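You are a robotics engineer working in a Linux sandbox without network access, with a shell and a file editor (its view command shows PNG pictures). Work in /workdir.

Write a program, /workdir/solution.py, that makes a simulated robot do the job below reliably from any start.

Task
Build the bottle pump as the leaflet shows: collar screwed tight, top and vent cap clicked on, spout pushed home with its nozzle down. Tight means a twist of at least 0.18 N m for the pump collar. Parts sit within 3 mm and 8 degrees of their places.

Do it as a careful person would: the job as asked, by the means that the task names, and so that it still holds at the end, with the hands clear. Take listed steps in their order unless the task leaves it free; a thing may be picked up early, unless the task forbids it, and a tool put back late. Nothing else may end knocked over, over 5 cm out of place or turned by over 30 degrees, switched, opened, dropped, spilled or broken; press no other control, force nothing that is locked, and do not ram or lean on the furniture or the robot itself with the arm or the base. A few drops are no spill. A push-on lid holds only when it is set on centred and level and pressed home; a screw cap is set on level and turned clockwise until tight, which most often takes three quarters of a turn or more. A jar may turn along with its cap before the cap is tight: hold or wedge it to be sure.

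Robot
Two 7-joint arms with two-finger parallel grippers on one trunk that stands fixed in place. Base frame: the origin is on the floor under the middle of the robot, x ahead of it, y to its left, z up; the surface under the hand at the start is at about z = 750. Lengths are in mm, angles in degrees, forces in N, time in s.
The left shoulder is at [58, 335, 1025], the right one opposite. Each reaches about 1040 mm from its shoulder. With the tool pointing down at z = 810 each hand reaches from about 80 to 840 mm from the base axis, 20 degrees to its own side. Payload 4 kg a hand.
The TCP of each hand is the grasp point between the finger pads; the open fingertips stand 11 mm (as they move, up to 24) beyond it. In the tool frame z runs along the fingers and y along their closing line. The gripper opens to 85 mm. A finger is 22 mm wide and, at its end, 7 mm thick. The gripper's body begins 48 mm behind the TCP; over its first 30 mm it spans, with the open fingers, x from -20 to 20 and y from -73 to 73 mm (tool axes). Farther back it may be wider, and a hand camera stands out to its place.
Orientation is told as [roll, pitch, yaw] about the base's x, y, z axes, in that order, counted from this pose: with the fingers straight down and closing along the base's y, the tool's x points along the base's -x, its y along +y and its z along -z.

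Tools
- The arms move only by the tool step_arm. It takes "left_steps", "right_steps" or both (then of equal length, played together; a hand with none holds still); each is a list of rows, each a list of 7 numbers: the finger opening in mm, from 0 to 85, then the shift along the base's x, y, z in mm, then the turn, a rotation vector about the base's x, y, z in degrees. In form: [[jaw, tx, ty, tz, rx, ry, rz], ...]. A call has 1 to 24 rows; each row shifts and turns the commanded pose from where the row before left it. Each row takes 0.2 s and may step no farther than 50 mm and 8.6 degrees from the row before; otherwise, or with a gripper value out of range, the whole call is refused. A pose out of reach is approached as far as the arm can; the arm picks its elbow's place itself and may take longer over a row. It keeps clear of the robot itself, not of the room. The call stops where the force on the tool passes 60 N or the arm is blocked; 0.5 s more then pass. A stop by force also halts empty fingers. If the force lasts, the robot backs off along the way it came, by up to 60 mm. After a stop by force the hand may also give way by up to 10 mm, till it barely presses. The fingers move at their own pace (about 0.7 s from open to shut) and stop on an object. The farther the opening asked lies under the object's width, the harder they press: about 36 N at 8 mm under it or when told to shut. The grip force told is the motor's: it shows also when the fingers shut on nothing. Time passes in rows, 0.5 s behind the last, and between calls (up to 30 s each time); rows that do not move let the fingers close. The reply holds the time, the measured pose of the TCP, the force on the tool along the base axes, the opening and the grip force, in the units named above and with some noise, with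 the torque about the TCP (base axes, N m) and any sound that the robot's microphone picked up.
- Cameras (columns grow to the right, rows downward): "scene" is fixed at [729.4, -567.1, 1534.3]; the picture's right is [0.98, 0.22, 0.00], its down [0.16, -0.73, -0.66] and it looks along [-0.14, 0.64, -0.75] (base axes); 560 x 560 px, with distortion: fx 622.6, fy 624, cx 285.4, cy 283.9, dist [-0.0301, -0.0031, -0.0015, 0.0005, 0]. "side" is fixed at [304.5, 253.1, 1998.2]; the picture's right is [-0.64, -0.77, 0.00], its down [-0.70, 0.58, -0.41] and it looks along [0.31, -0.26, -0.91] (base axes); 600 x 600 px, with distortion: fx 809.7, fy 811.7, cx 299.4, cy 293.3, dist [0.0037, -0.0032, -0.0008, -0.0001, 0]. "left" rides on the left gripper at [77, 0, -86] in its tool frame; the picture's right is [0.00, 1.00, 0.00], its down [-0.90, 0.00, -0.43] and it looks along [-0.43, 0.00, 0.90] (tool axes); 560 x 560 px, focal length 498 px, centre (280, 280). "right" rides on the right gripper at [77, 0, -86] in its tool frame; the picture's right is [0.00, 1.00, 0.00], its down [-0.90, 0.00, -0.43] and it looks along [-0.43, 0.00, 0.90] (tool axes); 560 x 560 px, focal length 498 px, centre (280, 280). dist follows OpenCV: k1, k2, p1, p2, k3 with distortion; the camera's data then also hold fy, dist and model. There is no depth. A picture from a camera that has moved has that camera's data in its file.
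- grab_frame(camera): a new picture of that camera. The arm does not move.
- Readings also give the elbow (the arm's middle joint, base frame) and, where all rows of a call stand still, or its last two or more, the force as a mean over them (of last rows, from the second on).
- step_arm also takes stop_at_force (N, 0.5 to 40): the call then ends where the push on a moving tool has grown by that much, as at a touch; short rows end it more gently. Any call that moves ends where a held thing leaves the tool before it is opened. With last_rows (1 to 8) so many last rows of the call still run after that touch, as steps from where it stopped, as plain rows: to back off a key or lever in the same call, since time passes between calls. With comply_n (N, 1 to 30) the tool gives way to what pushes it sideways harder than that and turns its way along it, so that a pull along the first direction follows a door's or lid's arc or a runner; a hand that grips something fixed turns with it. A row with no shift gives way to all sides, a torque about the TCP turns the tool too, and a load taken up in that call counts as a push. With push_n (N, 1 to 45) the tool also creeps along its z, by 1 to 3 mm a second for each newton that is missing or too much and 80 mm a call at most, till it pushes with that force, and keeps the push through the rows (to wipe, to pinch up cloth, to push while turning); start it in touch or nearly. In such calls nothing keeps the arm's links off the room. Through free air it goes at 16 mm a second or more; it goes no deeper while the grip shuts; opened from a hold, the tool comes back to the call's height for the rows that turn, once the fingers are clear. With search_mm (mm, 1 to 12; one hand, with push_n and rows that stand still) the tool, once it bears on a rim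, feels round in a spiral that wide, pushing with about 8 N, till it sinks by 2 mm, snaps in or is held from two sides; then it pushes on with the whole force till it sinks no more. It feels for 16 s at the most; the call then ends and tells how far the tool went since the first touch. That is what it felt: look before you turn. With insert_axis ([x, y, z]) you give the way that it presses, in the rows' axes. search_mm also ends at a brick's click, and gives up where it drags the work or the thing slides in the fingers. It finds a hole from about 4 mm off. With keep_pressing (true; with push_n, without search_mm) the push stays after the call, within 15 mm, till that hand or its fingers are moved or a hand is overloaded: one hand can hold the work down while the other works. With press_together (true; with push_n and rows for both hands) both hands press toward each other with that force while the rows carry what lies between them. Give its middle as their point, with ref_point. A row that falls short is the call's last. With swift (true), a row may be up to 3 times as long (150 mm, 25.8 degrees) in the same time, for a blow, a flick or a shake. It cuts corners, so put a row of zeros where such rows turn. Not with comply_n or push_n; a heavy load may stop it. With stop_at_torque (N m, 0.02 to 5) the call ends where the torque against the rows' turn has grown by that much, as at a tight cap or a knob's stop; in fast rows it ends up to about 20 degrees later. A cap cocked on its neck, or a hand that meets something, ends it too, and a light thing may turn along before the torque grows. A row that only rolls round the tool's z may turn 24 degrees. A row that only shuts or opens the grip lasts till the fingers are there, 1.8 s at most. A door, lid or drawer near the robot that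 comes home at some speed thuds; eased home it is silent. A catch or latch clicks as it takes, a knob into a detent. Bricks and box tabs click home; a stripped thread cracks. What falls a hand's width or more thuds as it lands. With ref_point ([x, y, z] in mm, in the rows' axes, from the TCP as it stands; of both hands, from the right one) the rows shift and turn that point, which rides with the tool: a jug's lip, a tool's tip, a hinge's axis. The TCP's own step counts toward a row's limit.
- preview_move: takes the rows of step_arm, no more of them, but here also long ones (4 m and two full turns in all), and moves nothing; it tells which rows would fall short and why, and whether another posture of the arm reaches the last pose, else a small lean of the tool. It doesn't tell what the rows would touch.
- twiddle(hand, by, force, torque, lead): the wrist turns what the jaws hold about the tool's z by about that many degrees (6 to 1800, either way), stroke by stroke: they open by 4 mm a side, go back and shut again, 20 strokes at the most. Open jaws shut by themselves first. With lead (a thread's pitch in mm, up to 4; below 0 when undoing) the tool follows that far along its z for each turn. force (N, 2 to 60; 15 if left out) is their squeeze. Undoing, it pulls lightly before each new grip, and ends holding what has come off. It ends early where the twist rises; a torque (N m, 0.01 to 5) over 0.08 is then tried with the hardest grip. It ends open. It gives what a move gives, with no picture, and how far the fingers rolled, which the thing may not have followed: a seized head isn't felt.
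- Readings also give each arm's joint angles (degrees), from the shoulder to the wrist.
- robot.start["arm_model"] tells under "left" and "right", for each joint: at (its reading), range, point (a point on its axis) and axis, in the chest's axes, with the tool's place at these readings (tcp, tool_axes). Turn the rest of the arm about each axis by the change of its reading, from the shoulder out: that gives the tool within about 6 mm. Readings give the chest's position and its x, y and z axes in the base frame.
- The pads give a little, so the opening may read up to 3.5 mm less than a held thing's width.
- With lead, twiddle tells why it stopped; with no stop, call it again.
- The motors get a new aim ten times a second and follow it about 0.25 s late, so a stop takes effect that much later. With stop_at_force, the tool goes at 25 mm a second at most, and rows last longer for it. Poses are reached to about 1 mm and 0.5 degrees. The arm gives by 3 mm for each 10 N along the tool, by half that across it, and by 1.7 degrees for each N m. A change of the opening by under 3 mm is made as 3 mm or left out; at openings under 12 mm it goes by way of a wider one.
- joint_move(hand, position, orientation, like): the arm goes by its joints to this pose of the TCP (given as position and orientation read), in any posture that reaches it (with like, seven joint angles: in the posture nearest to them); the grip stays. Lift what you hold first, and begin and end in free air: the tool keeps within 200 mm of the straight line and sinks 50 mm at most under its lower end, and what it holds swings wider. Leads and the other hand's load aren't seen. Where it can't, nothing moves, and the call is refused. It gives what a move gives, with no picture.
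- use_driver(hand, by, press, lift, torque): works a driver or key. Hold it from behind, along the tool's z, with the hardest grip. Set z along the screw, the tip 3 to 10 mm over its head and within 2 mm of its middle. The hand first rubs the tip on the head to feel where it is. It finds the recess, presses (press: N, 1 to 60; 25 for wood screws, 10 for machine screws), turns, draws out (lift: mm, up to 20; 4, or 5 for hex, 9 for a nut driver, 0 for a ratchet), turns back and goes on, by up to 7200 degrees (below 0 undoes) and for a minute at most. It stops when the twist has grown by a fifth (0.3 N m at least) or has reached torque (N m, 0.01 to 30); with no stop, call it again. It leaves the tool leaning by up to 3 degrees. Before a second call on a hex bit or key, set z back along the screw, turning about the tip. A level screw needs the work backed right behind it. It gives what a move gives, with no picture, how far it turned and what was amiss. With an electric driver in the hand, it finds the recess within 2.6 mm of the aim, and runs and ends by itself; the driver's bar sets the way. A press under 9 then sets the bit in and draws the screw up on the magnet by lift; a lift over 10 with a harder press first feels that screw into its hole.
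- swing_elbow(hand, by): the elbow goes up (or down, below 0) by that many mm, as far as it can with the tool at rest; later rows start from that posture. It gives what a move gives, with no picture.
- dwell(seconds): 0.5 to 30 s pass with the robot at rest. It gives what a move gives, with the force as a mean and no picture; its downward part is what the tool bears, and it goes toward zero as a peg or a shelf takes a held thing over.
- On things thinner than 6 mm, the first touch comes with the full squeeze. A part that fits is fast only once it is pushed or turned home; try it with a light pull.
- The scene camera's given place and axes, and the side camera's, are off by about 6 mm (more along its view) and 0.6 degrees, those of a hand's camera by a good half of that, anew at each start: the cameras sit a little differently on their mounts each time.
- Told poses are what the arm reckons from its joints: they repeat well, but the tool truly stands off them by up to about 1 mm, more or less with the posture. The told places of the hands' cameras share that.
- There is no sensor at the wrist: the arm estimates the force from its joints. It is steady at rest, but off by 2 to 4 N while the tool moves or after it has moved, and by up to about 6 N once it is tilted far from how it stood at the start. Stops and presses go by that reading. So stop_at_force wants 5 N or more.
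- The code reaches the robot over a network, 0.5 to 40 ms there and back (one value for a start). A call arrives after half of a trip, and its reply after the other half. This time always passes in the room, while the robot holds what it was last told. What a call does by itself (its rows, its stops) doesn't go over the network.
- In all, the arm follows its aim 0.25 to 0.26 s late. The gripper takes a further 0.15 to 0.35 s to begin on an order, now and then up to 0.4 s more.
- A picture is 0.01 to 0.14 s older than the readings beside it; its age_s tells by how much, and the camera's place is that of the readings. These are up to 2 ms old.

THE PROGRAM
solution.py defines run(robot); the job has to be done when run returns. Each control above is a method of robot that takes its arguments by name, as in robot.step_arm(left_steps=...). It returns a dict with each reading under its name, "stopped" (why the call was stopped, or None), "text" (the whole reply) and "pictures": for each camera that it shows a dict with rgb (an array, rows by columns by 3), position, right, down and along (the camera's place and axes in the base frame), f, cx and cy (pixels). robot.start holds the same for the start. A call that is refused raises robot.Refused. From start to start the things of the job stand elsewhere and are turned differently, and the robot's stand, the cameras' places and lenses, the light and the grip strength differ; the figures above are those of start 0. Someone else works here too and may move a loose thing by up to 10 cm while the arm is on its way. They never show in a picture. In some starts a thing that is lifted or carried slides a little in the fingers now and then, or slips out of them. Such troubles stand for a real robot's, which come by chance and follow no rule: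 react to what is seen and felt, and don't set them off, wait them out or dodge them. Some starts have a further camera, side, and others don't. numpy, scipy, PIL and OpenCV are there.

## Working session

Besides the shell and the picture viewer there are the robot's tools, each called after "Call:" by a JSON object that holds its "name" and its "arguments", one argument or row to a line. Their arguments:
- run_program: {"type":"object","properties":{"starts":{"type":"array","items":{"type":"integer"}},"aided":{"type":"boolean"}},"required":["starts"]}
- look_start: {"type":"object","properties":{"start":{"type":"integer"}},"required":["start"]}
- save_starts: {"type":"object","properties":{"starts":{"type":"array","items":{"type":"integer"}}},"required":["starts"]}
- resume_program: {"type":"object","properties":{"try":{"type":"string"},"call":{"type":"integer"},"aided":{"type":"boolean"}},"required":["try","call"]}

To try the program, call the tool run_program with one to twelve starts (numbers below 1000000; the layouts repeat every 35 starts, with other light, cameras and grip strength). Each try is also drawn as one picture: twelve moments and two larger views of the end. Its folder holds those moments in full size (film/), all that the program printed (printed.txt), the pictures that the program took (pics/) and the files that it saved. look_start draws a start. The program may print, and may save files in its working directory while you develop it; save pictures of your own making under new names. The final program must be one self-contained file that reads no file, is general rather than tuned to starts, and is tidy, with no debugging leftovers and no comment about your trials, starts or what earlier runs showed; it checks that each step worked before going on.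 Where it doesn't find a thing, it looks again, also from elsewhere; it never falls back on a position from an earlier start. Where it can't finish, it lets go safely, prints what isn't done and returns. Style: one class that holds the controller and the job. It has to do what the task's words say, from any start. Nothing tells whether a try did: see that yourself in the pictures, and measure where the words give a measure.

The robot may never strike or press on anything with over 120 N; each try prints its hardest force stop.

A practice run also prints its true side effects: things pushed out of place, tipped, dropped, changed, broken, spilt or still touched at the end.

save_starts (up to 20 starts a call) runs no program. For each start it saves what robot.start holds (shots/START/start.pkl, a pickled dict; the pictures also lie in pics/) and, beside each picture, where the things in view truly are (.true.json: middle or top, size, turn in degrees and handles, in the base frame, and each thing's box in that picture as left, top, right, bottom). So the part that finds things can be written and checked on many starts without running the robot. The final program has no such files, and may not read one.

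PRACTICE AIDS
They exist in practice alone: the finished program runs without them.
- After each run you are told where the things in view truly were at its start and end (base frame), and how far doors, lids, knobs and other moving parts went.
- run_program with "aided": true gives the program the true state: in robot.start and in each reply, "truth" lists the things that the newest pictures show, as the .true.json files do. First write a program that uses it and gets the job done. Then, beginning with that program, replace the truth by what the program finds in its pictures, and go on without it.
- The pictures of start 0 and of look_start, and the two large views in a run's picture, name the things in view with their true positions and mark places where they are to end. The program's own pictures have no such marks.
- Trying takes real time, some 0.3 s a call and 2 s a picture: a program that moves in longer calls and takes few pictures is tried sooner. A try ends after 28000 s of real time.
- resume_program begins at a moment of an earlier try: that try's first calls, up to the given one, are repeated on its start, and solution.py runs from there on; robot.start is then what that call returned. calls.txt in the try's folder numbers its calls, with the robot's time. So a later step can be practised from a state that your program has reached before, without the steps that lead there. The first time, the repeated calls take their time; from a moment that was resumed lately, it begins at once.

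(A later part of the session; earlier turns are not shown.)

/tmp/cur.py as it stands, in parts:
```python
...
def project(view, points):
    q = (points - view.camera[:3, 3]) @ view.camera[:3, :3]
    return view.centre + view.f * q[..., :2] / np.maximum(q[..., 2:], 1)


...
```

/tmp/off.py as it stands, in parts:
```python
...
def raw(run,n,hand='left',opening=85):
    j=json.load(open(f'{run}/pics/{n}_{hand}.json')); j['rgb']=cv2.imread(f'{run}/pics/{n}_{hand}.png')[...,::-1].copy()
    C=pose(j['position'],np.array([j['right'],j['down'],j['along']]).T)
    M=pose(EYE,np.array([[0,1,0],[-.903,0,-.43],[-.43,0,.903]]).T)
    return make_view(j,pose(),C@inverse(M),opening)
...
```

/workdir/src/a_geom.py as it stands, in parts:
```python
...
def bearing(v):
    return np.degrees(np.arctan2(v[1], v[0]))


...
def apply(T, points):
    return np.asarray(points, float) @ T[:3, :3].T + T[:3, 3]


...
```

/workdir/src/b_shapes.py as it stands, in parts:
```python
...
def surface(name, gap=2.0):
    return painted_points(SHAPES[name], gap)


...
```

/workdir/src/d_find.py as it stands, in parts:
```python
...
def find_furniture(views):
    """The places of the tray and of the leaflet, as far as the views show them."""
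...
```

View /tmp/m.png

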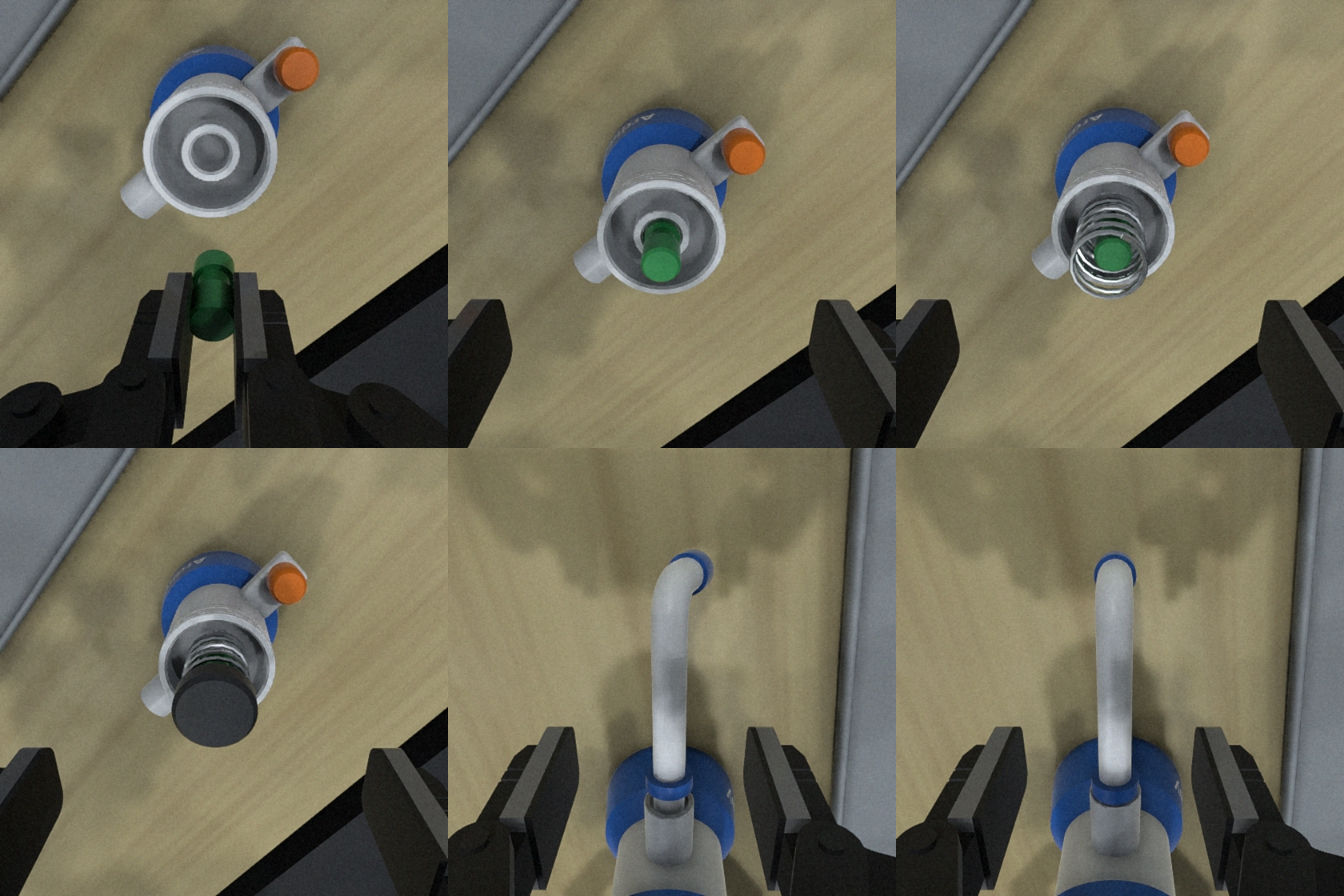

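Call:
{"name": "run_program", "arguments": {
  "starts": [245,246,247,248,249,250,251,252,253,254,255,256],
  "aided": false
}}

```text
start 245: the program ran to its end; ended at 1172 s after 825 calls; force stops 0; side effects: none; picture: runs/072_start245/film.png
truly, at the start (base frame, mm): pump body middle [630.0, -94.0, 801.0], turned 100.0 degrees; pump valve middle [666.0, 177.0, 771.0], turned 101.0 degrees; pump spring middle [715.0, 18.0, 775.0], turned -2.0 degrees; spring cap middle [827.0, 109.0, 758.0], turned 88.0 degrees; pump bellows middle [670.0, 110.0, 784.0], turned 15.0 degrees; pump spout middle [694.0, -22.0, 764.0], turned -10.0 degrees; vent cap middle [661.0, 4.0, 764.0], turned 154.0 degrees; pump collar middle [748.0, -195.0, 764.0], turned -90.0 degrees; pump top middle [628.0, -190.0, 767.0], turned -90.0 degrees; pump kit tray middle [688.0, 10.0, 773.0], turned -90.0 degrees
truly, at the end (base frame, mm): pump body middle [447.0, -1.0, 796.0], turned 80.0 degrees; pump valve middle [447.0, 0.0, 844.0], turned 74.0 degrees; pump spring middle [448.0, 0.0, 848.0], turned -19.0 degrees; spring cap middle [448.0, 0.0, 870.0], turned 22.0 degrees; pump bellows middle [447.0, 0.0, 863.0], turned -9.0 degrees; pump spout middle [461.0, 79.0, 794.0], turned 80.0 degrees; vent cap middle [439.0, -43.0, 817.0], turned -39.0 degrees; pump collar middle [447.0, 0.0, 840.0], turned -81.0 degrees; pump top middle [447.0, 0.0, 896.0], turned -61.0 degrees
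Trying again because the body has left the fingers.
Trying again because the bellows has shifted in the fingers.
The collar bears a twist of 0.46 N m.
Trying again because the spout has left the fingers.
The pump is built.

start 246: the program ran to its end; ended at 897 s after 625 calls; force stops 0; side effects: none; picture: runs/072_start246/film.png
truly, at the start (base frame, mm): pump body middle [512.0, 103.0, 801.0], turned 173.0 degrees; pump valve middle [531.0, 298.0, 771.0], turned 5.0 degrees; pump spring middle [675.0, 125.0, 775.0], turned 82.0 degrees; spring cap middle [573.0, 222.0, 763.0], turned -107.0 degrees; pump bellows middle [680.0, 61.0, 784.0], turned -152.0 degrees; pump spout middle [658.0, 220.0, 781.0], turned -90.0 degrees; vent cap middle [584.0, 293.0, 764.0], turned -133.0 degrees; pump collar middle [636.0, -99.0, 764.0], turned 97.0 degrees; pump top middle [560.0, -53.0, 767.0], turned 99.0 degrees; pump kit tray middle [588.0, 60.0, 773.0], turned -90.0 degrees
truly, at the end (base frame, mm): pump body middle [370.0, -1.0, 796.0], turned 84.0 degrees; pump valve middle [370.0, 1.0, 844.0], turned -47.0 degrees; pump spring middle [370.0, 1.0, 848.0], turned 58.0 degrees; spring cap middle [370.0, 1.0, 870.0], turned -154.0 degrees; pump bellows middle [370.0, 1.0, 863.0], turned -168.0 degrees; pump spout middle [378.0, 80.0, 794.0], turned 84.0 degrees; vent cap middle [365.0, -43.0, 817.0], turned 29.0 degrees; pump collar middle [370.0, 1.0, 840.0], turned 120.0 degrees; pump top middle [370.0, 1.0, 896.0], turned 93.0 degrees
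The collar bears a twist of 0.56 N m.
The pump is built.

start 247: the program ran to its end; ended at 1080 s after 773 calls; force stops 0; side effects: none; picture: runs/072_start247/film.png
truly, at the start (base frame, mm): pump body middle [581.0, -53.0, 801.0], turned 49.0 degrees; pump valve middle [594.0, 113.0, 771.0], turned -25.0 degrees; pump spring middle [726.0, 15.0, 775.0], turned -93.0 degrees; spring cap middle [690.0, 230.0, 763.0], turned 156.0 degrees; pump bellows middle [669.0, 154.0, 784.0], turned -62.0 degrees; pump spout middle [791.0, 235.0, 760.0], turned -117.0 degrees; vent cap middle [506.0, 48.0, 759.0], turned -20.0 degrees; pump collar middle [697.0, -214.0, 764.0], turned -163.0 degrees; pump top middle [565.0, -174.0, 767.0], turned -47.0 degrees; pump kit tray middle [662.0, 9.0, 773.0], turned -92.0 degrees
truly, at the end (base frame, mm): pump body middle [432.0, -2.0, 796.0], turned 82.0 degrees; pump valve middle [432.0, 0.0, 844.0], turned -40.0 degrees; pump spring middle [432.0, 1.0, 848.0], turned -99.0 degrees; spring cap middle [431.0, 1.0, 870.0], turned 67.0 degrees; pump bellows middle [432.0, 0.0, 863.0], turned -95.0 degrees; pump spout middle [444.0, 79.0, 794.0], turned 82.0 degrees; vent cap middle [426.0, -44.0, 817.0], turned 92.0 degrees; pump collar middle [432.0, 0.0, 840.0], turned 166.0 degrees; pump top middle [432.0, 0.0, 896.0], turned -16.0 degrees
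Trying again because the spring has left the fingers.
The collar bears a twist of 0.61 N m.
Trying again because the spout has left the fingers.
Trying again because the spout has left the fingers.
The pump is built.

start 248: the program ran to its end; ended at 981 s after 695 calls; force stops 0; side effects: none; picture: runs/072_start248/film.png
truly, at the start (base frame, mm): pump body middle [551.0, 54.0, 801.0], turned -166.0 degrees; pump valve middle [454.0, 202.0, 766.0], turned -110.0 degrees; pump spring middle [644.0, 43.0, 775.0], turned 157.0 degrees; spring cap middle [731.0, 90.0, 758.0], turned -44.0 degrees; pump bellows middle [658.0, -40.0, 784.0], turned -90.0 degrees; pump spout middle [689.0, 169.0, 768.0], turned 172.0 degrees; vent cap middle [459.0, -25.0, 759.0], turned -69.0 degrees; pump collar middle [634.0, -124.0, 764.0], turned 87.0 degrees; pump top middle [507.0, -105.0, 767.0], turned -87.0 degrees; pump kit tray middle [588.0, 60.0, 773.0], turned -90.0 degrees
truly, at the end (base frame, mm): pump body middle [374.0, 0.0, 796.0], turned 83.0 degrees; pump valve middle [374.0, 1.0, 844.0], turned -146.0 degrees; pump spring middle [374.0, 1.0, 848.0], turned 135.0 degrees; spring cap middle [374.0, 1.0, 870.0], turned -69.0 degrees; pump bellows middle [374.0, 1.0, 863.0], turned -74.0 degrees; pump spout middle [384.0, 81.0, 794.0], turned 83.0 degrees; vent cap middle [369.0, -42.0, 817.0], turned 15.0 degrees; pump collar middle [374.0, 1.0, 840.0], turned 30.0 degrees; pump top middle [374.0, 1.0, 896.0], turned -102.0 degrees
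The collar bears a twist of 0.42 N m.
The pump is built.

start 249: the program ran to its end; ended at 1063 s after 736 calls; force stops 0; side effects: none; picture: runs/072_start249/film.png
truly, at the start (base frame, mm): pump body middle [632.0, 35.0, 801.0], turned -5.0 degrees; pump valve middle [643.0, 333.0, 766.0], turned 9.0 degrees; pump spring middle [689.0, 177.0, 775.0], turned -112.0 degrees; spring cap middle [764.0, 103.0, 763.0], turned -115.0 degrees; pump bellows middle [775.0, -19.0, 784.0], turned 49.0 degrees; pump spout middle [789.0, 275.0, 770.0], turned -98.0 degrees; vent cap middle [645.0, 268.0, 764.0], turned 21.0 degrees; pump collar middle [751.0, -112.0, 764.0], turned 34.0 degrees; pump top middle [636.0, -101.0, 767.0], turned -55.0 degrees
truly, at the end (base frame, mm): pump body middle [433.0, 1.0, 796.0], turned 84.0 degrees; pump valve middle [433.0, 2.0, 844.0], turned -29.0 degrees; pump spring middle [433.0, 3.0, 848.0], turned -145.0 degrees; spring cap middle [433.0, 3.0, 870.0], turned -129.0 degrees; pump bellows middle [433.0, 3.0, 863.0], turned 28.0 degrees; pump spout middle [441.0, 82.0, 794.0], turned 84.0 degrees; vent cap middle [429.0, -41.0, 817.0], turned 12.0 degrees; pump collar middle [433.0, 3.0, 840.0], turned 46.0 degrees; pump top middle [433.0, 3.0, 896.0], turned -72.0 degrees
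The collar bears a twist of 0.31 N m.
Trying again because the spout has left the fingers.
The pump is built.

start 250: the program ran to its end; ended at 529 s after 422 calls; force stops 0; side effects: none; picture: runs/072_start250/film.png
truly, at the start (base frame, mm): pump body middle [642.0, 77.0, 801.0], turned -24.0 degrees; pump valve middle [630.0, 243.0, 771.0], turned 80.0 degrees; pump spring middle [847.0, 188.0, 770.0], turned 74.0 degrees; spring cap middle [681.0, 229.0, 763.0], turned -60.0 degrees; pump bellows middle [757.0, 109.0, 784.0], turned 171.0 degrees; pump spout middle [758.0, 270.0, 781.0], turned -90.0 degrees; vent cap middle [581.0, 182.0, 764.0], turned -137.0 degrees; pump collar middle [719.0, -66.0, 764.0], turned 155.0 degrees; pump top middle [609.0, -119.0, 767.0], turned -32.0 degrees; pump kit tray middle [688.0, 110.0, 773.0], turned -90.0 degrees
truly, at the end (base frame, mm): pump body middle [433.0, -6.0, 796.0], turned -95.0 degrees; pump valve middle [630.0, 243.0, 771.0], turned 80.0 degrees; pump spring middle [847.0, 188.0, 770.0], turned 74.0 degrees; spring cap middle [681.0, 229.0, 763.0], turned -60.0 degrees; pump bellows middle [757.0, 109.0, 784.0], turned 171.0 degrees; pump spout middle [758.0, 270.0, 781.0], turned -90.0 degrees; vent cap middle [581.0, 182.0, 764.0], turned -137.0 degrees; pump collar middle [719.0, -66.0, 764.0], turned 155.0 degrees; pump top middle [609.0, -119.0, 767.0], turned -32.0 degrees
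Trying again because the fingers missed the vent cap.
Trying again because the fingers missed the vent cap.
Trying again because the fingers missed the vent cap.
Trying again because the fingers missed the vent cap.
Trying again because the fingers missed the vent cap.
Trying again because the fingers missed the vent cap.
Trying again because the fingers missed the vent cap.
Trying again because the fingers missed the vent cap.
Trying again because the fingers missed the vent cap.
Stopped because the fingers missed the vent cap. Not done: click the vent cap on; turn the body round; put the valve in; put the spring in; put the spring cap on; put the bellows on; put the collar on; screw the collar tight; click the top on; push the spout home, nozzle down.

start 251: the program ran to its end; ended at 987 s after 692 calls; force stops 0; side effects: none; picture: runs/072_start251/film.png
truly, at the start (base frame, mm): pump body middle [544.0, -17.0, 801.0], turned -166.0 degrees; pump valve middle [662.0, 275.0, 771.0], turned 56.0 degrees; pump spring middle [676.0, 213.0, 775.0], turned -157.0 degrees; spring cap middle [607.0, 210.0, 763.0], turned -72.0 degrees; pump bellows middle [598.0, -103.0, 784.0], turned -88.0 degrees; pump spout middle [659.0, 89.0, 769.0], turned -50.0 degrees; vent cap middle [521.0, 55.0, 764.0], turned 69.0 degrees; pump collar middle [658.0, -182.0, 764.0], turned 21.0 degrees; pump top middle [552.0, -181.0, 767.0], turned -46.0 degrees; pump kit tray middle [579.0, 29.0, 773.0], turned -90.0 degrees
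truly, at the end (base frame, mm): pump body middle [373.0, 0.0, 796.0], turned 82.0 degrees; pump valve middle [373.0, 1.0, 844.0], turned 3.0 degrees; pump spring middle [373.0, 2.0, 848.0], turned 164.0 degrees; spring cap middle [374.0, 2.0, 870.0], turned 170.0 degrees; pump bellows middle [373.0, 2.0, 863.0], turned -96.0 degrees; pump spout middle [384.0, 81.0, 794.0], turned 82.0 degrees; vent cap middle [367.0, -42.0, 817.0], turned -178.0 degrees; pump collar middle [373.0, 2.0, 840.0], turned 82.0 degrees; pump top middle [373.0, 2.0, 896.0], turned -13.0 degrees
The collar bears a twist of 0.81 N m.
The pump is built.

start 252: the program ran to its end; ended at 1098 s after 777 calls; force stops 0; side effects: none; picture: runs/072_start252/film.png
truly, at the start (base frame, mm): pump body middle [551.0, 71.0, 801.0], turned -95.0 degrees; pump valve middle [567.0, 145.0, 771.0], turned 47.0 degrees; pump spring middle [595.0, 224.0, 775.0], turned -136.0 degrees; spring cap middle [685.0, 61.0, 764.0], turned -132.0 degrees; pump bellows middle [656.0, 0.0, 784.0], turned 80.0 degrees; pump spout middle [636.0, 189.0, 764.0], turned -27.0 degrees; vent cap middle [506.0, 363.0, 759.0], turned 43.0 degrees; pump collar middle [606.0, -78.0, 764.0], turned -38.0 degrees; pump top middle [513.0, -28.0, 767.0], turned 109.0 degrees; pump kit tray middle [581.0, 67.0, 773.0], turned -95.0 degrees
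truly, at the end (base frame, mm): pump body middle [351.0, -5.0, 796.0], turned 81.0 degrees; pump valve middle [351.0, -3.0, 844.0], turned 7.0 degrees; pump spring middle [350.0, -4.0, 848.0], turned 113.0 degrees; spring cap middle [350.0, -4.0, 870.0], turned -101.0 degrees; pump bellows middle [351.0, -3.0, 863.0], turned 58.0 degrees; pump spout middle [364.0, 75.0, 794.0], turned 80.0 degrees; vent cap middle [344.0, -47.0, 817.0], turned 84.0 degrees; pump collar middle [351.0, -3.0, 840.0], turned -107.0 degrees; pump top middle [351.0, -3.0, 896.0], turned 100.0 degrees
Trying again because the body has left the fingers.
Trying again because the body does not stand as it was set down.
Trying again because the collar has left the fingers.
The collar bears a twist of 0.68 N m.
The pump is built.

start 253: the program ran to its end; ended at 946 s after 678 calls; force stops 0; side effects: none; picture: runs/072_start253/film.png
truly, at the start (base frame, mm): pump body middle [623.0, 117.0, 801.0], turned -71.0 degrees; pump valve middle [659.0, 298.0, 771.0], turned 169.0 degrees; pump spring middle [709.0, 383.0, 775.0], turned -150.0 degrees; spring cap middle [792.0, 194.0, 764.0], turned 137.0 degrees; pump bellows middle [726.0, 178.0, 784.0], turned 110.0 degrees; pump spout middle [809.0, 287.0, 761.0], turned -64.0 degrees; vent cap middle [660.0, 248.0, 764.0], turned 177.0 degrees; pump collar middle [770.0, -47.0, 764.0], turned 127.0 degrees; pump top middle [650.0, -40.0, 767.0], turned -94.0 degrees
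truly, at the end (base frame, mm): pump body middle [432.0, -2.0, 796.0], turned 83.0 degrees; pump valve middle [432.0, 0.0, 844.0], turned 127.0 degrees; pump spring middle [432.0, 0.0, 848.0], turned 159.0 degrees; spring cap middle [432.0, -1.0, 870.0], turned 80.0 degrees; pump bellows middle [432.0, 0.0, 863.0], turned 88.0 degrees; pump spout middle [442.0, 79.0, 794.0], turned 83.0 degrees; vent cap middle [427.0, -44.0, 817.0], turned -80.0 degrees; pump collar middle [432.0, 0.0, 840.0], turned 157.0 degrees; pump top middle [432.0, 0.0, 896.0], turned -103.0 degrees
The collar bears a twist of 0.71 N m.
The pump is built.

start 254: the program ran to its end; ended at 906 s after 644 calls; force stops 0; side effects: none; picture: runs/072_start254/film.png
truly, at the start (base frame, mm): pump body middle [617.0, 4.0, 801.0], turned -19.0 degrees; pump valve middle [635.0, 196.0, 771.0], turned -62.0 degrees; pump spring middle [679.0, -95.0, 775.0], turned 17.0 degrees; spring cap middle [836.0, 158.0, 758.0], turned -40.0 degrees; pump bellows middle [736.0, 36.0, 784.0], turned 56.0 degrees; pump spout middle [754.0, 162.0, 781.0], turned -89.0 degrees; vent cap middle [615.0, 93.0, 764.0], turned -126.0 degrees; pump collar middle [710.0, -196.0, 764.0], turned 28.0 degrees; pump top middle [603.0, -138.0, 767.0], turned 52.0 degrees; pump kit tray middle [685.0, 2.0, 773.0], turned -89.0 degrees
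truly, at the end (base frame, mm): pump body middle [434.0, -2.0, 796.0], turned 84.0 degrees; pump valve middle [434.0, 0.0, 844.0], turned -96.0 degrees; pump spring middle [435.0, 1.0, 848.0], turned 37.0 degrees; spring cap middle [434.0, 0.0, 870.0], turned -67.0 degrees; pump bellows middle [435.0, 0.0, 863.0], turned 37.0 degrees; pump spout middle [443.0, 79.0, 794.0], turned 84.0 degrees; vent cap middle [430.0, -44.0, 817.0], turned -11.0 degrees; pump collar middle [435.0, 0.0, 840.0], turned 40.0 degrees; pump top middle [435.0, 0.0, 896.0], turned 78.0 degrees
The collar bears a twist of 0.53 N m.
The pump is built.

start 255: the program ran to its end; ended at 950 s after 678 calls; force stops 0; side effects: none; picture: runs/072_start255/film.png
truly, at the start (base frame, mm): pump body middle [608.0, 108.0, 801.0], turned -111.0 degrees; pump valve middle [504.0, 183.0, 766.0], turned -15.0 degrees; pump spring middle [790.0, 200.0, 770.0], turned 44.0 degrees; spring cap middle [720.0, 241.0, 763.0], turned 37.0 degrees; pump bellows middle [706.0, -75.0, 784.0], turned -111.0 degrees; pump spout middle [704.0, 138.0, 764.0], turned -87.0 degrees; vent cap middle [503.0, -12.0, 759.0], turned 50.0 degrees; pump collar middle [620.0, -55.0, 764.0], turned 19.0 degrees; pump top middle [727.0, -166.0, 767.0], turned 137.0 degrees; pump kit tray middle [638.0, 60.0, 773.0], turned -90.0 degrees
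truly, at the end (base frame, mm): pump body middle [431.0, 0.0, 796.0], turned 83.0 degrees; pump valve middle [431.0, 2.0, 844.0], turned -40.0 degrees; pump spring middle [431.0, 1.0, 848.0], turned 3.0 degrees; spring cap middle [432.0, 1.0, 870.0], turned 76.0 degrees; pump bellows middle [431.0, 2.0, 863.0], turned -90.0 degrees; pump spout middle [441.0, 81.0, 794.0], turned 82.0 degrees; vent cap middle [425.0, -42.0, 817.0], turned 134.0 degrees; pump collar middle [431.0, 2.0, 840.0], turned -11.0 degrees; pump top middle [431.0, 2.0, 896.0], turned -138.0 degrees
The collar bears a twist of 0.52 N m.
The pump is built.

start 256: the program ran to its end; ended at 882 s after 631 calls; force stops 0; side effects: none; picture: runs/072_start256/film.png
truly, at the start (base frame, mm): pump body middle [559.0, -42.0, 801.0], turned 104.0 degrees; pump valve middle [605.0, 206.0, 771.0], turned 87.0 degrees; pump spring middle [631.0, 54.0, 775.0], turned -90.0 degrees; spring cap middle [789.0, 5.0, 758.0], turned 161.0 degrees; pump bellows middle [712.0, 19.0, 784.0], turned -180.0 degrees; pump spout middle [708.0, 120.0, 781.0], turned -90.0 degrees; vent cap middle [538.0, -131.0, 764.0], turned 164.0 degrees; pump collar middle [703.0, -192.0, 764.0], turned 67.0 degrees; pump top middle [575.0, -205.0, 767.0], turned -13.0 degrees; pump kit tray middle [638.0, -40.0, 773.0], turned -90.0 degrees
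truly, at the end (base frame, mm): pump body middle [432.0, 0.0, 796.0], turned 83.0 degrees; pump valve middle [432.0, 2.0, 844.0], turned 57.0 degrees; pump spring middle [432.0, 2.0, 848.0], turned -100.0 degrees; spring cap middle [433.0, 2.0, 870.0], turned 174.0 degrees; pump bellows middle [433.0, 2.0, 863.0], turned 163.0 degrees; pump spout middle [442.0, 81.0, 794.0], turned 83.0 degrees; vent cap middle [427.0, -42.0, 817.0], turned -111.0 degrees; pump collar middle [432.0, 2.0, 840.0], turned 78.0 degrees; pump top middle [433.0, 2.0, 896.0], turned 11.0 degrees
The collar bears a twist of 0.65 N m.
The pump is built.
```

```bash
cd /workdir && ls runs/072_start250/pics | grep png | tr '\n' ' '; echo; sed -n 118,165p runs/072_start250/calls.txt | cut -c1-220
```

```text
000_left.png 000_right.png 000_scene.png 000_side.png 012_left.png 017_left.png 021_left.png 026_left.png 030_left.png 035_left.png 040_left.png 046_left.png 050_left.png 072_left.png 077_left.png 082_left.png 086_left.png 091_left.png 095_left.png 103_right.png 107_right.png 112_right.png 116_right.png 123_left.png 127_left.png 133_left.png 137_left.png 149_left.png 153_left.png 157_left.png 161_left.png 166_left.png 170_left.png 181_left.png 186_left.png 190_left.png 194_left.png 199_left.png 203_left.png 221_left.png 225_left.png 229_left.png 233_left.png 238_left.png 242_left.png 253_left.png 257_left.png 261_left.png 265_left.png 270_left.png 274_left.png 285_left.png 289_left.png 293_left.png 297_left.png 302_left.png 306_left.png 322_left.png 326_left.png 330_left.png 334_left.png 339_left.png 343_left.png 356_left.png 360_left.png 364_left.png 368_left.png 373_left.png 377_left.png 388_left.png 393_left.png 397_left.png 401_left.png 405_left.png 409_left.png 429_left.png 433_left.png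 438_left.png 442_left.png 446_left.png 450_left.png 
118 169.2 s grab_frame
119 172.8 s preview_move
120 172.9 s preview_move
121 174.6 s step_arm
122 176.2 s step_arm
123 177.4 s step_arm
124 178.3 s step_arm
125 178.4 s preview_move
126 181.7 s step_arm
127 182.4 s step_arm
128 182.5 s grab_frame
129 182.5 s preview_move
130 184.1 s step_arm
131 184.8 s step_arm
132 184.8 s grab_frame
133 186.0 s preview_move
134 187.7 s step_arm
135 188.5 s step_arm
136 188.5 s grab_frame
137 188.6 s preview_move
138 190.9 s step_arm
139 191.6 s step_arm
140 191.7 s grab_frame
141 193.6 s preview_move
142 196.7 s step_arm
143 197.5 s step_arm
144 197.5 s grab_frame
145 199.0 s preview_move
146 201.1 s step_arm
147 201.8 s step_arm
148 201.8 s grab_frame
149 207.3 s preview_move
150 207.3 s preview_move
151 208.9 s step_arm
152 210.5 s step_arm
153 211.5 s step_arm
154 212.4 s step_arm
155 212.5 s preview_move
156 215.6 s step_arm
157 217.1 s step_arm
158 217.1 s grab_frame
159 217.2 s preview_move
160 218.7 s step_arm
161 219.5 s step_arm
162 219.5 s grab_frame
163 220.6 s preview_move
164 222.5 s step_arm
165 223.3 s step_arm
```

View /workdir/runs/072_start250/film.png

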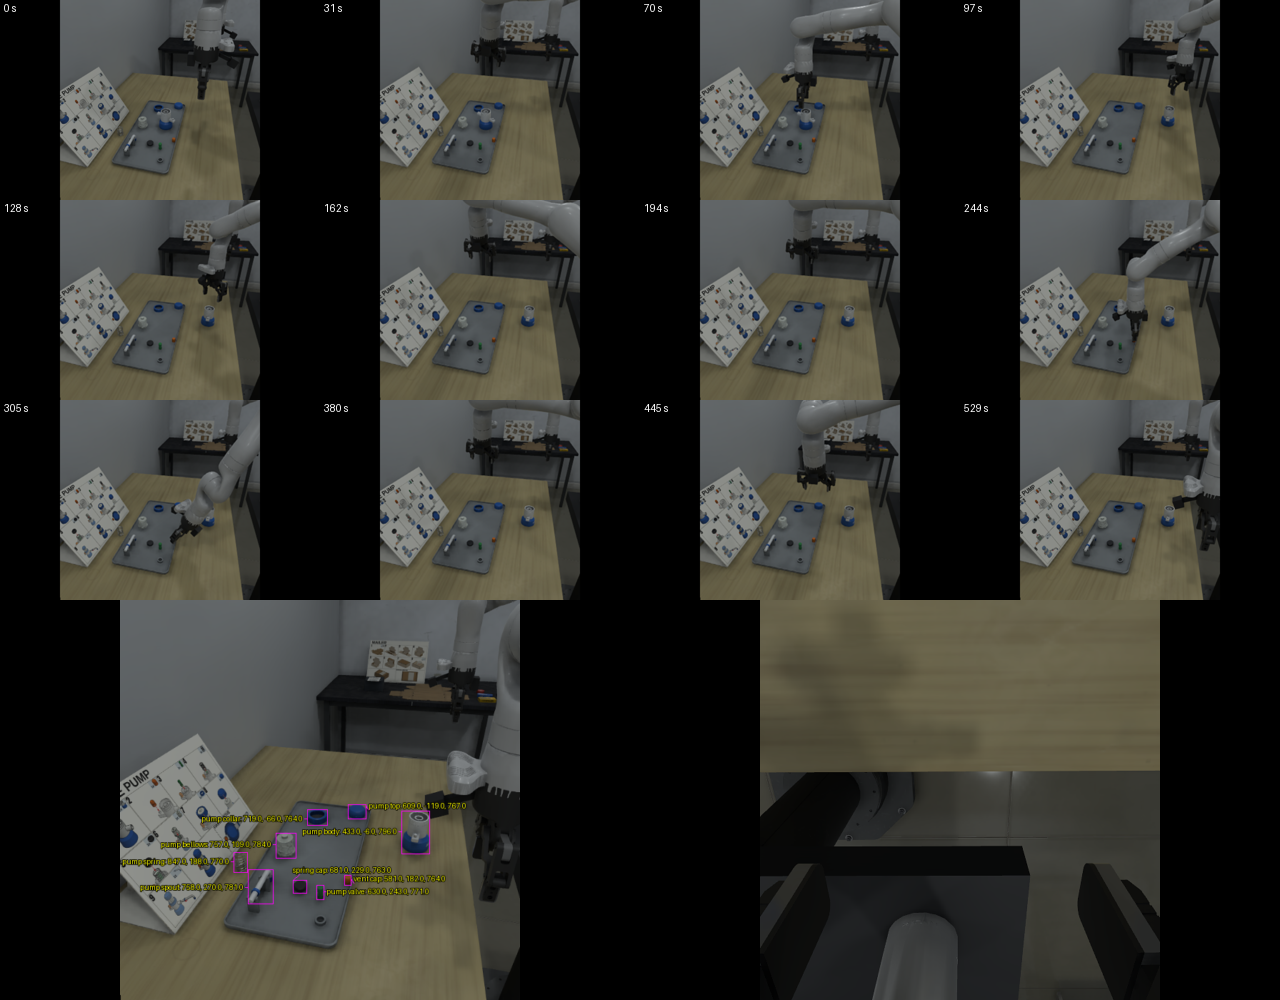

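```bash
cd /workdir && cat b.sh && cat lg && python3 - <<'E'
import cv2,numpy as np
r='runs/072_start250/pics/'
ims=[np.clip(cv2.imread(r+n+'_left.png')*1.4,0,255).astype(np.uint8) for n in ('133','137','166','170','199','203')]
cv2.imwrite('/tmp/m.png',cv2.resize(np.vstack([np.hstack(ims[:3]),np.hstack(ims[3:])]),None,fx=.8,fy=.8))
E
sed -n 290,436p src/d_find.py
```

```text
#!/bin/bash
cd /workdir; cat src/[a-y]_*.py devrun.py "$@" > solution.py; python3 -m py_compile solution.py
#!/bin/bash
# lg run start [from-pattern] : condensed log
f=$(ls -d /workdir/runs/*$1_start$2)/log.txt
sed -n "/${3:-STEP}/,/${4:-ZZZZ}/p" $f | grep -v -e 'no route' -e 'changed by as much' -e 'heard snap' -e 'torque grew' | sed 's/ \+/ /g; s/\[ /[/g' | cut -c1-150
PARTS = {
    "body": part(50, 72, 82),
    "top": part(52, 4, 8, (0, 0, 133.4), press=20, slack=1),
    "collar": part(58, 4, 8, (0, 0, 90), slack=6),
    "bellows": part(42, 24, 32, (0, 0, 84), press=11),
    "valve": part(14, 18, 25, (0, 0, 78)),
    "vent cap": part(16, 3, 9, PEG, press=16, slack=1),
    "spout": part(12, 0, 0),
    "spring cap": part(30, 4, 10, (0, 0, 112)),
    "spring": part(28.4, 19, 24, (0, 0, 78), slack=5),
}
SCREWED, PITCH = 81, 3
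PLUG, HANGING = 25, 12  # the spout is home at the one depth, and droops at less than the other
FUTILE = 100


@lru_cache(None)
def hand_points(opening):
    return np.vstack([solid_points(solid, 15) for solid in finger_shape(opening) + HAND_BOXES])


def clearance(tool, opening, points):
    """The least gap between the hand and the points or the table."""
    gap = apply(tool, hand_points(opening))[:, 2].min() - TABLE
    for some in (points[::23], points):
        if gap > 0:
            q = apply(inverse(tool), some[np.abs(some - tool[:3, 3]).max(1) < 330])
            gap = min(gap, *(np.linalg.norm(np.maximum(np.maximum(b.low - q, q - b.high), 0), axis=1).min(initial=99)
                             for b in finger_shape(opening) + HAND_BOXES))
    return gap


def grip_pose(tips, R, width):
    """The tool's pose with the middle of the fingertips at a point."""
    return pose(tips - R[:, 2] * fingertip(width), R)


def camera_pose(target, R, distance):
    """The tool's pose with its camera facing a point."""
    return pose(target - R @ (EYE + distance * np.array([-0.43, 0, 0.903])), R)


def standing_grasps(name, T):
    """(cost, tool pose) of grasps from above, along the part's axis or leaning from it."""
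    spec, axis = PARTS[name], T[:3, 2]
    for lean in (0, 8, -8, 16, -16, 24, -24, 32, 40):
        for extra in (0, 4):
            height = spec.tips + 11 * abs(np.sin(np.radians(lean))) + extra
            for yaw in range(0, 360, 15):
                R = swing(Z, axis) @ tool_axes(yaw, lean)
                yield abs(lean) / 8 + (lean < 0) / 2 + extra / 2, grip_pose(T[:3, 3] + axis * height, R, spec.width)


def resting(name, R, spot):
    """The pose of a part that rests on the table in attitude R, its middle over the spot."""
    return pose(np.r_[spot - (R @ middle(name))[:2], TABLE - (surface(name, 4.0)[0] @ R[2]).min()], R)


def pitched(held, pitch):
    """The attitude of a held part that is stood upright and then pitched about the fingers' closing line."""
    axis = held[:3, 2]
    across = unit(Y - axis * axis[1])
    return turn(Y * pitch) @ np.array([np.cross(across, axis), across, axis]) @ held[:3, :3]


def fallen_grasps(name, T):
    """Grasps of a part on its side or its head; all but the futile ones can set it down a quarter turn nearer to upright."""
    spec, lying, hand = PARTS[name], abs(T[2, 2]) < 0.7, hand_points(PARTS[name].width + 11)
    yaws = bearing(T[:3, 2]) + np.arange(0, 360, 180 if lying else 45)
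    level = np.eye(3) if lying else swing(Z * np.sign(T[2, 2]), T[:3, 2])
    for yaw, lean in product(yaws, (-44, -38, -32, -26, -13, 0, 13, 26, 46, 52, 58, 64)):
        R = level @ tool_axes(yaw, lean)
        for depth, aside in product((2, 4, 7, 10), (0, -3, 3, -6, 6, -8, 8)):
            G = grip_pose(apply(T, Z * spec.band) + R[:, 2] * depth + R[:, 0] * aside, R, spec.width)
            if apply(G, hand)[:, 2].min() > TABLE - 1:
                held = inverse(G) @ T
                room = max(apply(resting(name, pitched(held, pitch), (0, 0)) @ inverse(held), hand)[:, 2].min() - TABLE
                           for pitch in ([0] if lying else [90, -90]))
                yield (FUTILE if room < -1 else 1.5 * max(3 - room, 0)) + abs(aside) / 4 + (10 - depth) / 3, G


def spout_grasps(T):
    """Grasps across the tube; those near its middle, with the camera over the nozzle end, can put it in directly.

    The fingertips should reach well past the tube's axis, or it is squeezed out of them.
    """
    along = T[:3, 0]
    level = swing(unit(along * [1, 1, 0]), along)
    for flip, lean, roll in product((0, 180), (0, -10, 10, -20, 20, -30, 30), (0, 8, -8, 16, -16, 28, -28)):
        R = level @ tool_axes(bearing(along) + 180 + flip, lean, roll)
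        for x, depth in product((58, 50, 68, 77, 43, 11), (11, 8, 6.5, 5, 3.5, 2)):
            tips, regrasp = apply(T, (x, 0, 0)) + R[:, 2] * depth, flip > 0 or lean > 0 or x < 50
            shallow = (11 - depth) / 3 + 1.5 * max(5.5 - depth, 0)
            if tips[2] > TABLE - 1:
                yield (7 * regrasp + abs(lean) / 8 + abs(roll) / 10 + min(abs(x - 58) / 10, 2) + shallow,
                       grip_pose(tips, R, PARTS["spout"].width))


def pushes(name, T, others):
    """(cost, tool pose) of shut fingers beside a part, the tool's x toward free room and along any axis it could roll on."""
    points = apply(T, surface(name, 5.0)[0])
    centre, floor = apply(T, middle(name)), points[:, 2].min()
    walls = KDTree(others[others[:, 2] > floor + 7, :2])
    for yaw in range(0, 360, 15):
        way = tool_axes(yaw)[:, 0]
        gaps = np.array([walls.query((points + way * far)[:, :2], distance_upper_bound=20)[0]
                         for far in (12, 24, 36)]).clip(0, 20)
        rolling = abs(np.cross(way, T[:3, 2])[2]) * (name != "spout")
        for height in (3, 8):
            tips = np.r_[(centre - way * (((centre - points) @ way).max() + 17))[:2], floor + height]
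            yield (40 * (gaps < 2).mean() + 5 - gaps[-1].min() / 4 + 8 * rolling + height / 3 - way[0],
                   grip_pose(tips, tool_axes(yaw), 0))


def tilt_and_twist(start, goal):
    """The turn that swings the tool to its new direction, and the twist about that direction which is then left."""
    tilt = swing(start[:3, 2], goal[:3, 2])
    return turn_of(tilt), turn_of((tilt @ start[:3, :3]).T @ goal[:3, :3])[2]


def between(start, goal, pace=40.0, long_way=False):
    """Poses along the straight line; the tool swings and twists evenly."""
    tilt, twist = tilt_and_twist(start, goal)
    twist -= long_way * 360 * np.sign(twist)
    shift = goal[:3, 3] - start[:3, 3]
    n = int(max(np.linalg.norm(shift) / pace, (np.linalg.norm(tilt) + abs(twist)) / min(8.0, pace))) + 1
    return [pose(start[:3, 3] + shift * k, turn(tilt * k) @ start[:3, :3] @ turn(Z * twist * k))
            for k in np.linspace(0, 1, n + 1)]


def steps_through(poses, pace=40.0):
    """(shift, turn) steps that lead through the poses."""
    fine = poses[:1] + [T for a, b in zip(poses, poses[1:]) if not np.allclose(a, b) for T in between(a, b, pace)[1:]]
    return [(b[:3, 3] - a[:3, 3], turn_of(b[:3, :3] @ a[:3, :3].T)) for a, b in zip(fine, fine[1:])]


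def lifted(poses, carried, obstacles, low):
    """The poses raised till the carried points pass over the obstacles; if low, they also sink where there is room."""
    grid = make_grid(*WORKSPACE, 6)
    heights = np.full(grid.size[::-1], TABLE, np.float32)
    np.maximum.at(heights, cells_of(grid, obstacles), obstacles[:, 2])
    heights = cv2.dilate(heights, np.ones((7, 7)))
    heights += 12 + (heights - TABLE) / 5 if low else 18
    needs = np.array([(heights[cells_of(grid, c)] - c[:, 2]).max() for c in (apply(T, carried) for T in poses)])
    ends = [0, -1] if low else slice(None)
    needs[ends] = np.maximum(needs[ends], 0)
    apart = np.abs(np.subtract.outer(np.arange(len(poses)), np.arange(len(poses))))
```

View /tmp/m.png

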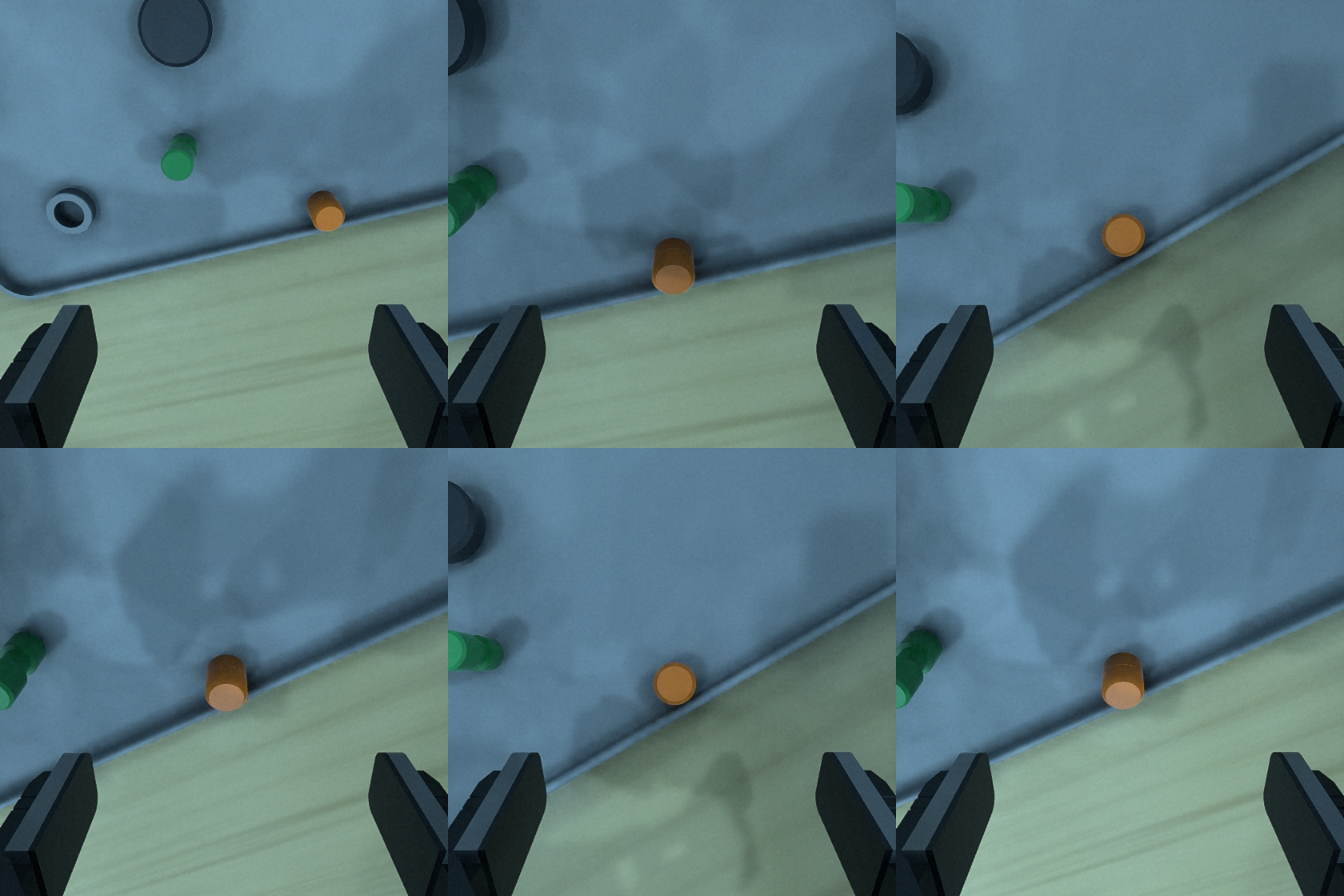

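```bash
cd /workdir && cat > /tmp/t8.py <<'E'
exec(open('/tmp/off.py').read())
r='/workdir/runs/072_start250'
sv=[raw(r,n) for n in '012 017 021 026 030'.split()]
places=find_furniture(sv)
for k,T in places.items(): print(k,T[:3,3].round(1),bearing(T[:3,0]))
ims=[]
for v in sv:
    im=np.clip(v.image[...,::-1]*1.3,0,255).astype(np.uint8)
    if 'tray' in places:
      for u in project(v,apply(places['tray'],surface('tray',6.0)[0])): cv2.circle(im,(int(u[0]),int(u[1])),1,(0,0,255),-1)
    ims.append(im)
ims.append(ims[0]*0)
cv2.imwrite('/tmp/m.png',cv2.resize(np.vstack([np.hstack(ims[:3]),np.hstack(ims[3:])]),None,fx=.8,fy=.8))
E
python3 /tmp/t8.py; sed -n 160,182p src/d_find.py; grep -n '"tray"' -A8 src/b_shapes.py | head -30; sed -n 1,75p src/d_find.py
```

```text
tray [ 633.8 -213.2  750.2] -0.07162310211953914
leaflet [881.8 147.8 750.2] -90.93882053069275
    flat = pose(centre - lift, swing(T[:3, 2], Z) @ T[:3, :3])
    flat, flat_support = fit_part(views, name, flat, [2, 2, 0, 0, 0, 6], np.eye(3), centre)
    note("flat", name, support, flat_support, "beyond %.0f" % beyond, T=flat)
    return T if abs(beyond) < PARTS[name].width / 2 + 12 and support > flat_support + 0.04 else flat


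def find_furniture(views):
    """The places of the tray and of the leaflet, as far as the views show them."""
    grid, places = make_grid(*WORKSPACE, 5), {}
    headings = [turn(Z * yaw) for yaw in range(-180, 0, 2)]
    score, T = colour_matches(views, grid, surface("tray", 4.5), headings, cloud_of({}), 1, TABLE)[0]
    if score > 0.4:
        T, _ = fit(views, SHAPES["tray"][1:5], T, [3, 3, 0, 0, 0, 1])
        ends = (T, T @ pose(R=turn(Z * 180)))
        places["tray"] = max(ends, key=lambda end: fit(views, SHAPES["tray"][5:], end, [2, 2, 2, 0, 0, 0])[1])
    strips = np.array(list(product(range(-208, 209, 4), range(-18, 19, 4), [0])), float)
    colours = np.where(strips[:, 1] > 0, "grey", "wood")
    near_tray = np.vstack([cloud_of(places, 4.5) + (x, y, 0) for x, y in product((-20, 20), repeat=2)])
    score, T = colour_matches(views, grid, (strips, colours), headings[25:66], near_tray, 1, TABLE)[0]
    if score > 0.25:
        places["leaflet"] = fit(views, SHAPES["leaflet"], T, [3, 3, 0, 0, 0, 1])[0]
    return places

155:    "tray": [box((-260, -120, 0), (260, 120, TRAY_FLOOR), "grey")]
156-            + [box((-246, s * 117, 0), (246, s * 120, 9.7), "grey") for s in (-1, 1)]
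157-            + [box((s * 257, -106, 0), (s * 260, 106, 9.7), "grey") for s in (-1, 1)]
158-            + [box((x - 3.5, 59.5, 0), (x + 3.5, 83, 45.7), "grey") for x in (-207, -140)]
159-            + [turned([(7.3, 0), (11.5, 0), (11.5, 17), (7.3, 17)], "grey", pose((-205, -75, 0)))],
160-    "leaflet": [box((-210, 0, 0), (210, 1, 328), "white", pose(R=turn(X * -36)))],
161-}
162-
163-
# ------------------------------------------------------------ finding things

TINTS = {"grey": (-0.05, 0.01), "wood": (0.05, -0.28), "orange": (0.53, -0.67), "green": (-0.68, -0.44), "blue": (-0.41, 0.49)}
TWO_ENDED = ("vent cap", "valve", "spring cap", "bellows", "collar", "top")


def colour_map(view, colour):
    """From 0 to 1: how well each pixel suits a colour. "open" marks what the hand leaves in sight."""
    if colour not in view.maps:
        level = np.log(view.image + 8)
        tint = level[..., ::2] - level[..., 1:2]
        few, plain = tint[::8, ::8].reshape(-1, 1, 2), np.array([TINTS["grey"], TINTS["wood"]])
        cast = np.zeros(2)
        for _ in range(3):
            nearest = np.argmin(((few - cast - plain) ** 2).sum(2), 1)
            cast = np.median(few[:, 0] - plain[nearest], axis=0)
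        odds = {name: np.exp(-((tint - np.float32(cast + t)) ** 2).sum(2) / 0.04) + 1e-20 for name, t in TINTS.items()}
        total = sum(odds.values())
        maps = {name: odd / total for name, odd in odds.items()}
        light = level[..., 2] - np.median(level[..., 2])
        scale = view.f / max(view.camera[2, 3] - TABLE - 40, 60)
        on_wood = cv2.morphologyEx(cv2.blur(maps["wood"], (9, 9)), cv2.MORPH_CLOSE, np.ones((int(40 * scale) * 2 + 1,) * 2))
        maps["white"] = maps["grey"] * np.clip((light + 0.5 * on_wood) / 0.45, 0, 1)
        maps["dark"] = maps["grey"] * np.clip(-light / 0.55, 0, 1)
        disc = cv2.getStructuringElement(cv2.MORPH_ELLIPSE, (int(1.6 * scale) * 2 + 3,) * 2)
        thin = cv2.morphologyEx(level[..., 2], cv2.MORPH_CLOSE, disc) - cv2.morphologyEx(level[..., 2], cv2.MORPH_OPEN, disc)
        maps["wire"] = (maps["grey"] + maps["wood"]) * np.clip((thin - np.median(thin)) / 0.25, 0, 1)
        maps["open"] = np.ones(light.shape, np.float32)
        for boxes, T in view.blockers:
            for solid in boxes:
                corners = project(view, apply(T, solid_points(solid, 999)))
                cv2.fillConvexPoly(maps["open"], cv2.convexHull(corners.astype(np.int32)), 0)
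        maps["open"] = cv2.erode(maps["open"], np.ones((25, 25)))
        view.maps.update(maps)
    return view.maps[colour]


def colour_share(view, name, T, blockers):
    """How well the picture has the part's colour where it would show at pose T."""
    points = apply(T, surface(name, 3.0)[0])
    uv = project(view, points)
    keep = in_frame(view, uv) & ~hidden(points, view.camera[:3, 3], [(SHAPES[name], T), *view.blockers, *blockers])
    return sample(colour_map(view, SHAPES[name][0].colour), uv[keep]).sum() / max(keep.sum(), 1)


def colour_layer(views, grid, colour, height):
    """A colour map merged from several views on a level grid."""
    total, count = 0, 0
    for view in views:
        K = np.array([[view.f, 0, view.centre[0]], [0, view.f, view.centre[1]], [0, 0, 1]])
        H = K @ inverse(view.camera)[:3] @ [[grid.cell, 0, grid.low[0]], [0, grid.cell, grid.low[1]], [0, 0, height], [0, 0, 1]]
        values, seen = (cv2.warpPerspective(colour_map(view, key), H, grid.size, flags=cv2.INTER_LINEAR | cv2.WARP_INVERSE_MAP)
                        for key in (colour, "open"))
        seen *= H[2, 0] * np.arange(grid.size[0]) + H[2, 1] * np.arange(grid.size[1])[:, None] + H[2, 2] > 0
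        total, count = total + values * seen, count + seen
    return total / np.maximum(count, 0.5)


def make_grid(low, high, cell):
    return Record(low=np.array(low, float), cell=cell, size=tuple(int(n) for n in (np.array(high) - low) / cell + 1))


def cells_of(grid, points):
    """Row and column indices of the points, held within the grid."""
    cells = np.clip(np.round((points[:, :2] - grid.low) / grid.cell).astype(int), 0, np.array(grid.size) - 1)
    return cells[:, 1], cells[:, 0]


def colour_kernels(points, colours, cell):
    """Seen from above: each colour, its mean height, and a kernel that weighs its patches against their surroundings."""
    reach = (int(np.abs(points[:, :2]).max() / cell) + 6) * cell
    grid = make_grid((-reach, -reach), (reach + 0.1, reach + 0.1), cell)
    order = np.argsort(points[:, 2])
    uppermost = np.full(grid.size, -1)
    uppermost[cells_of(grid, points[order])] = order
```

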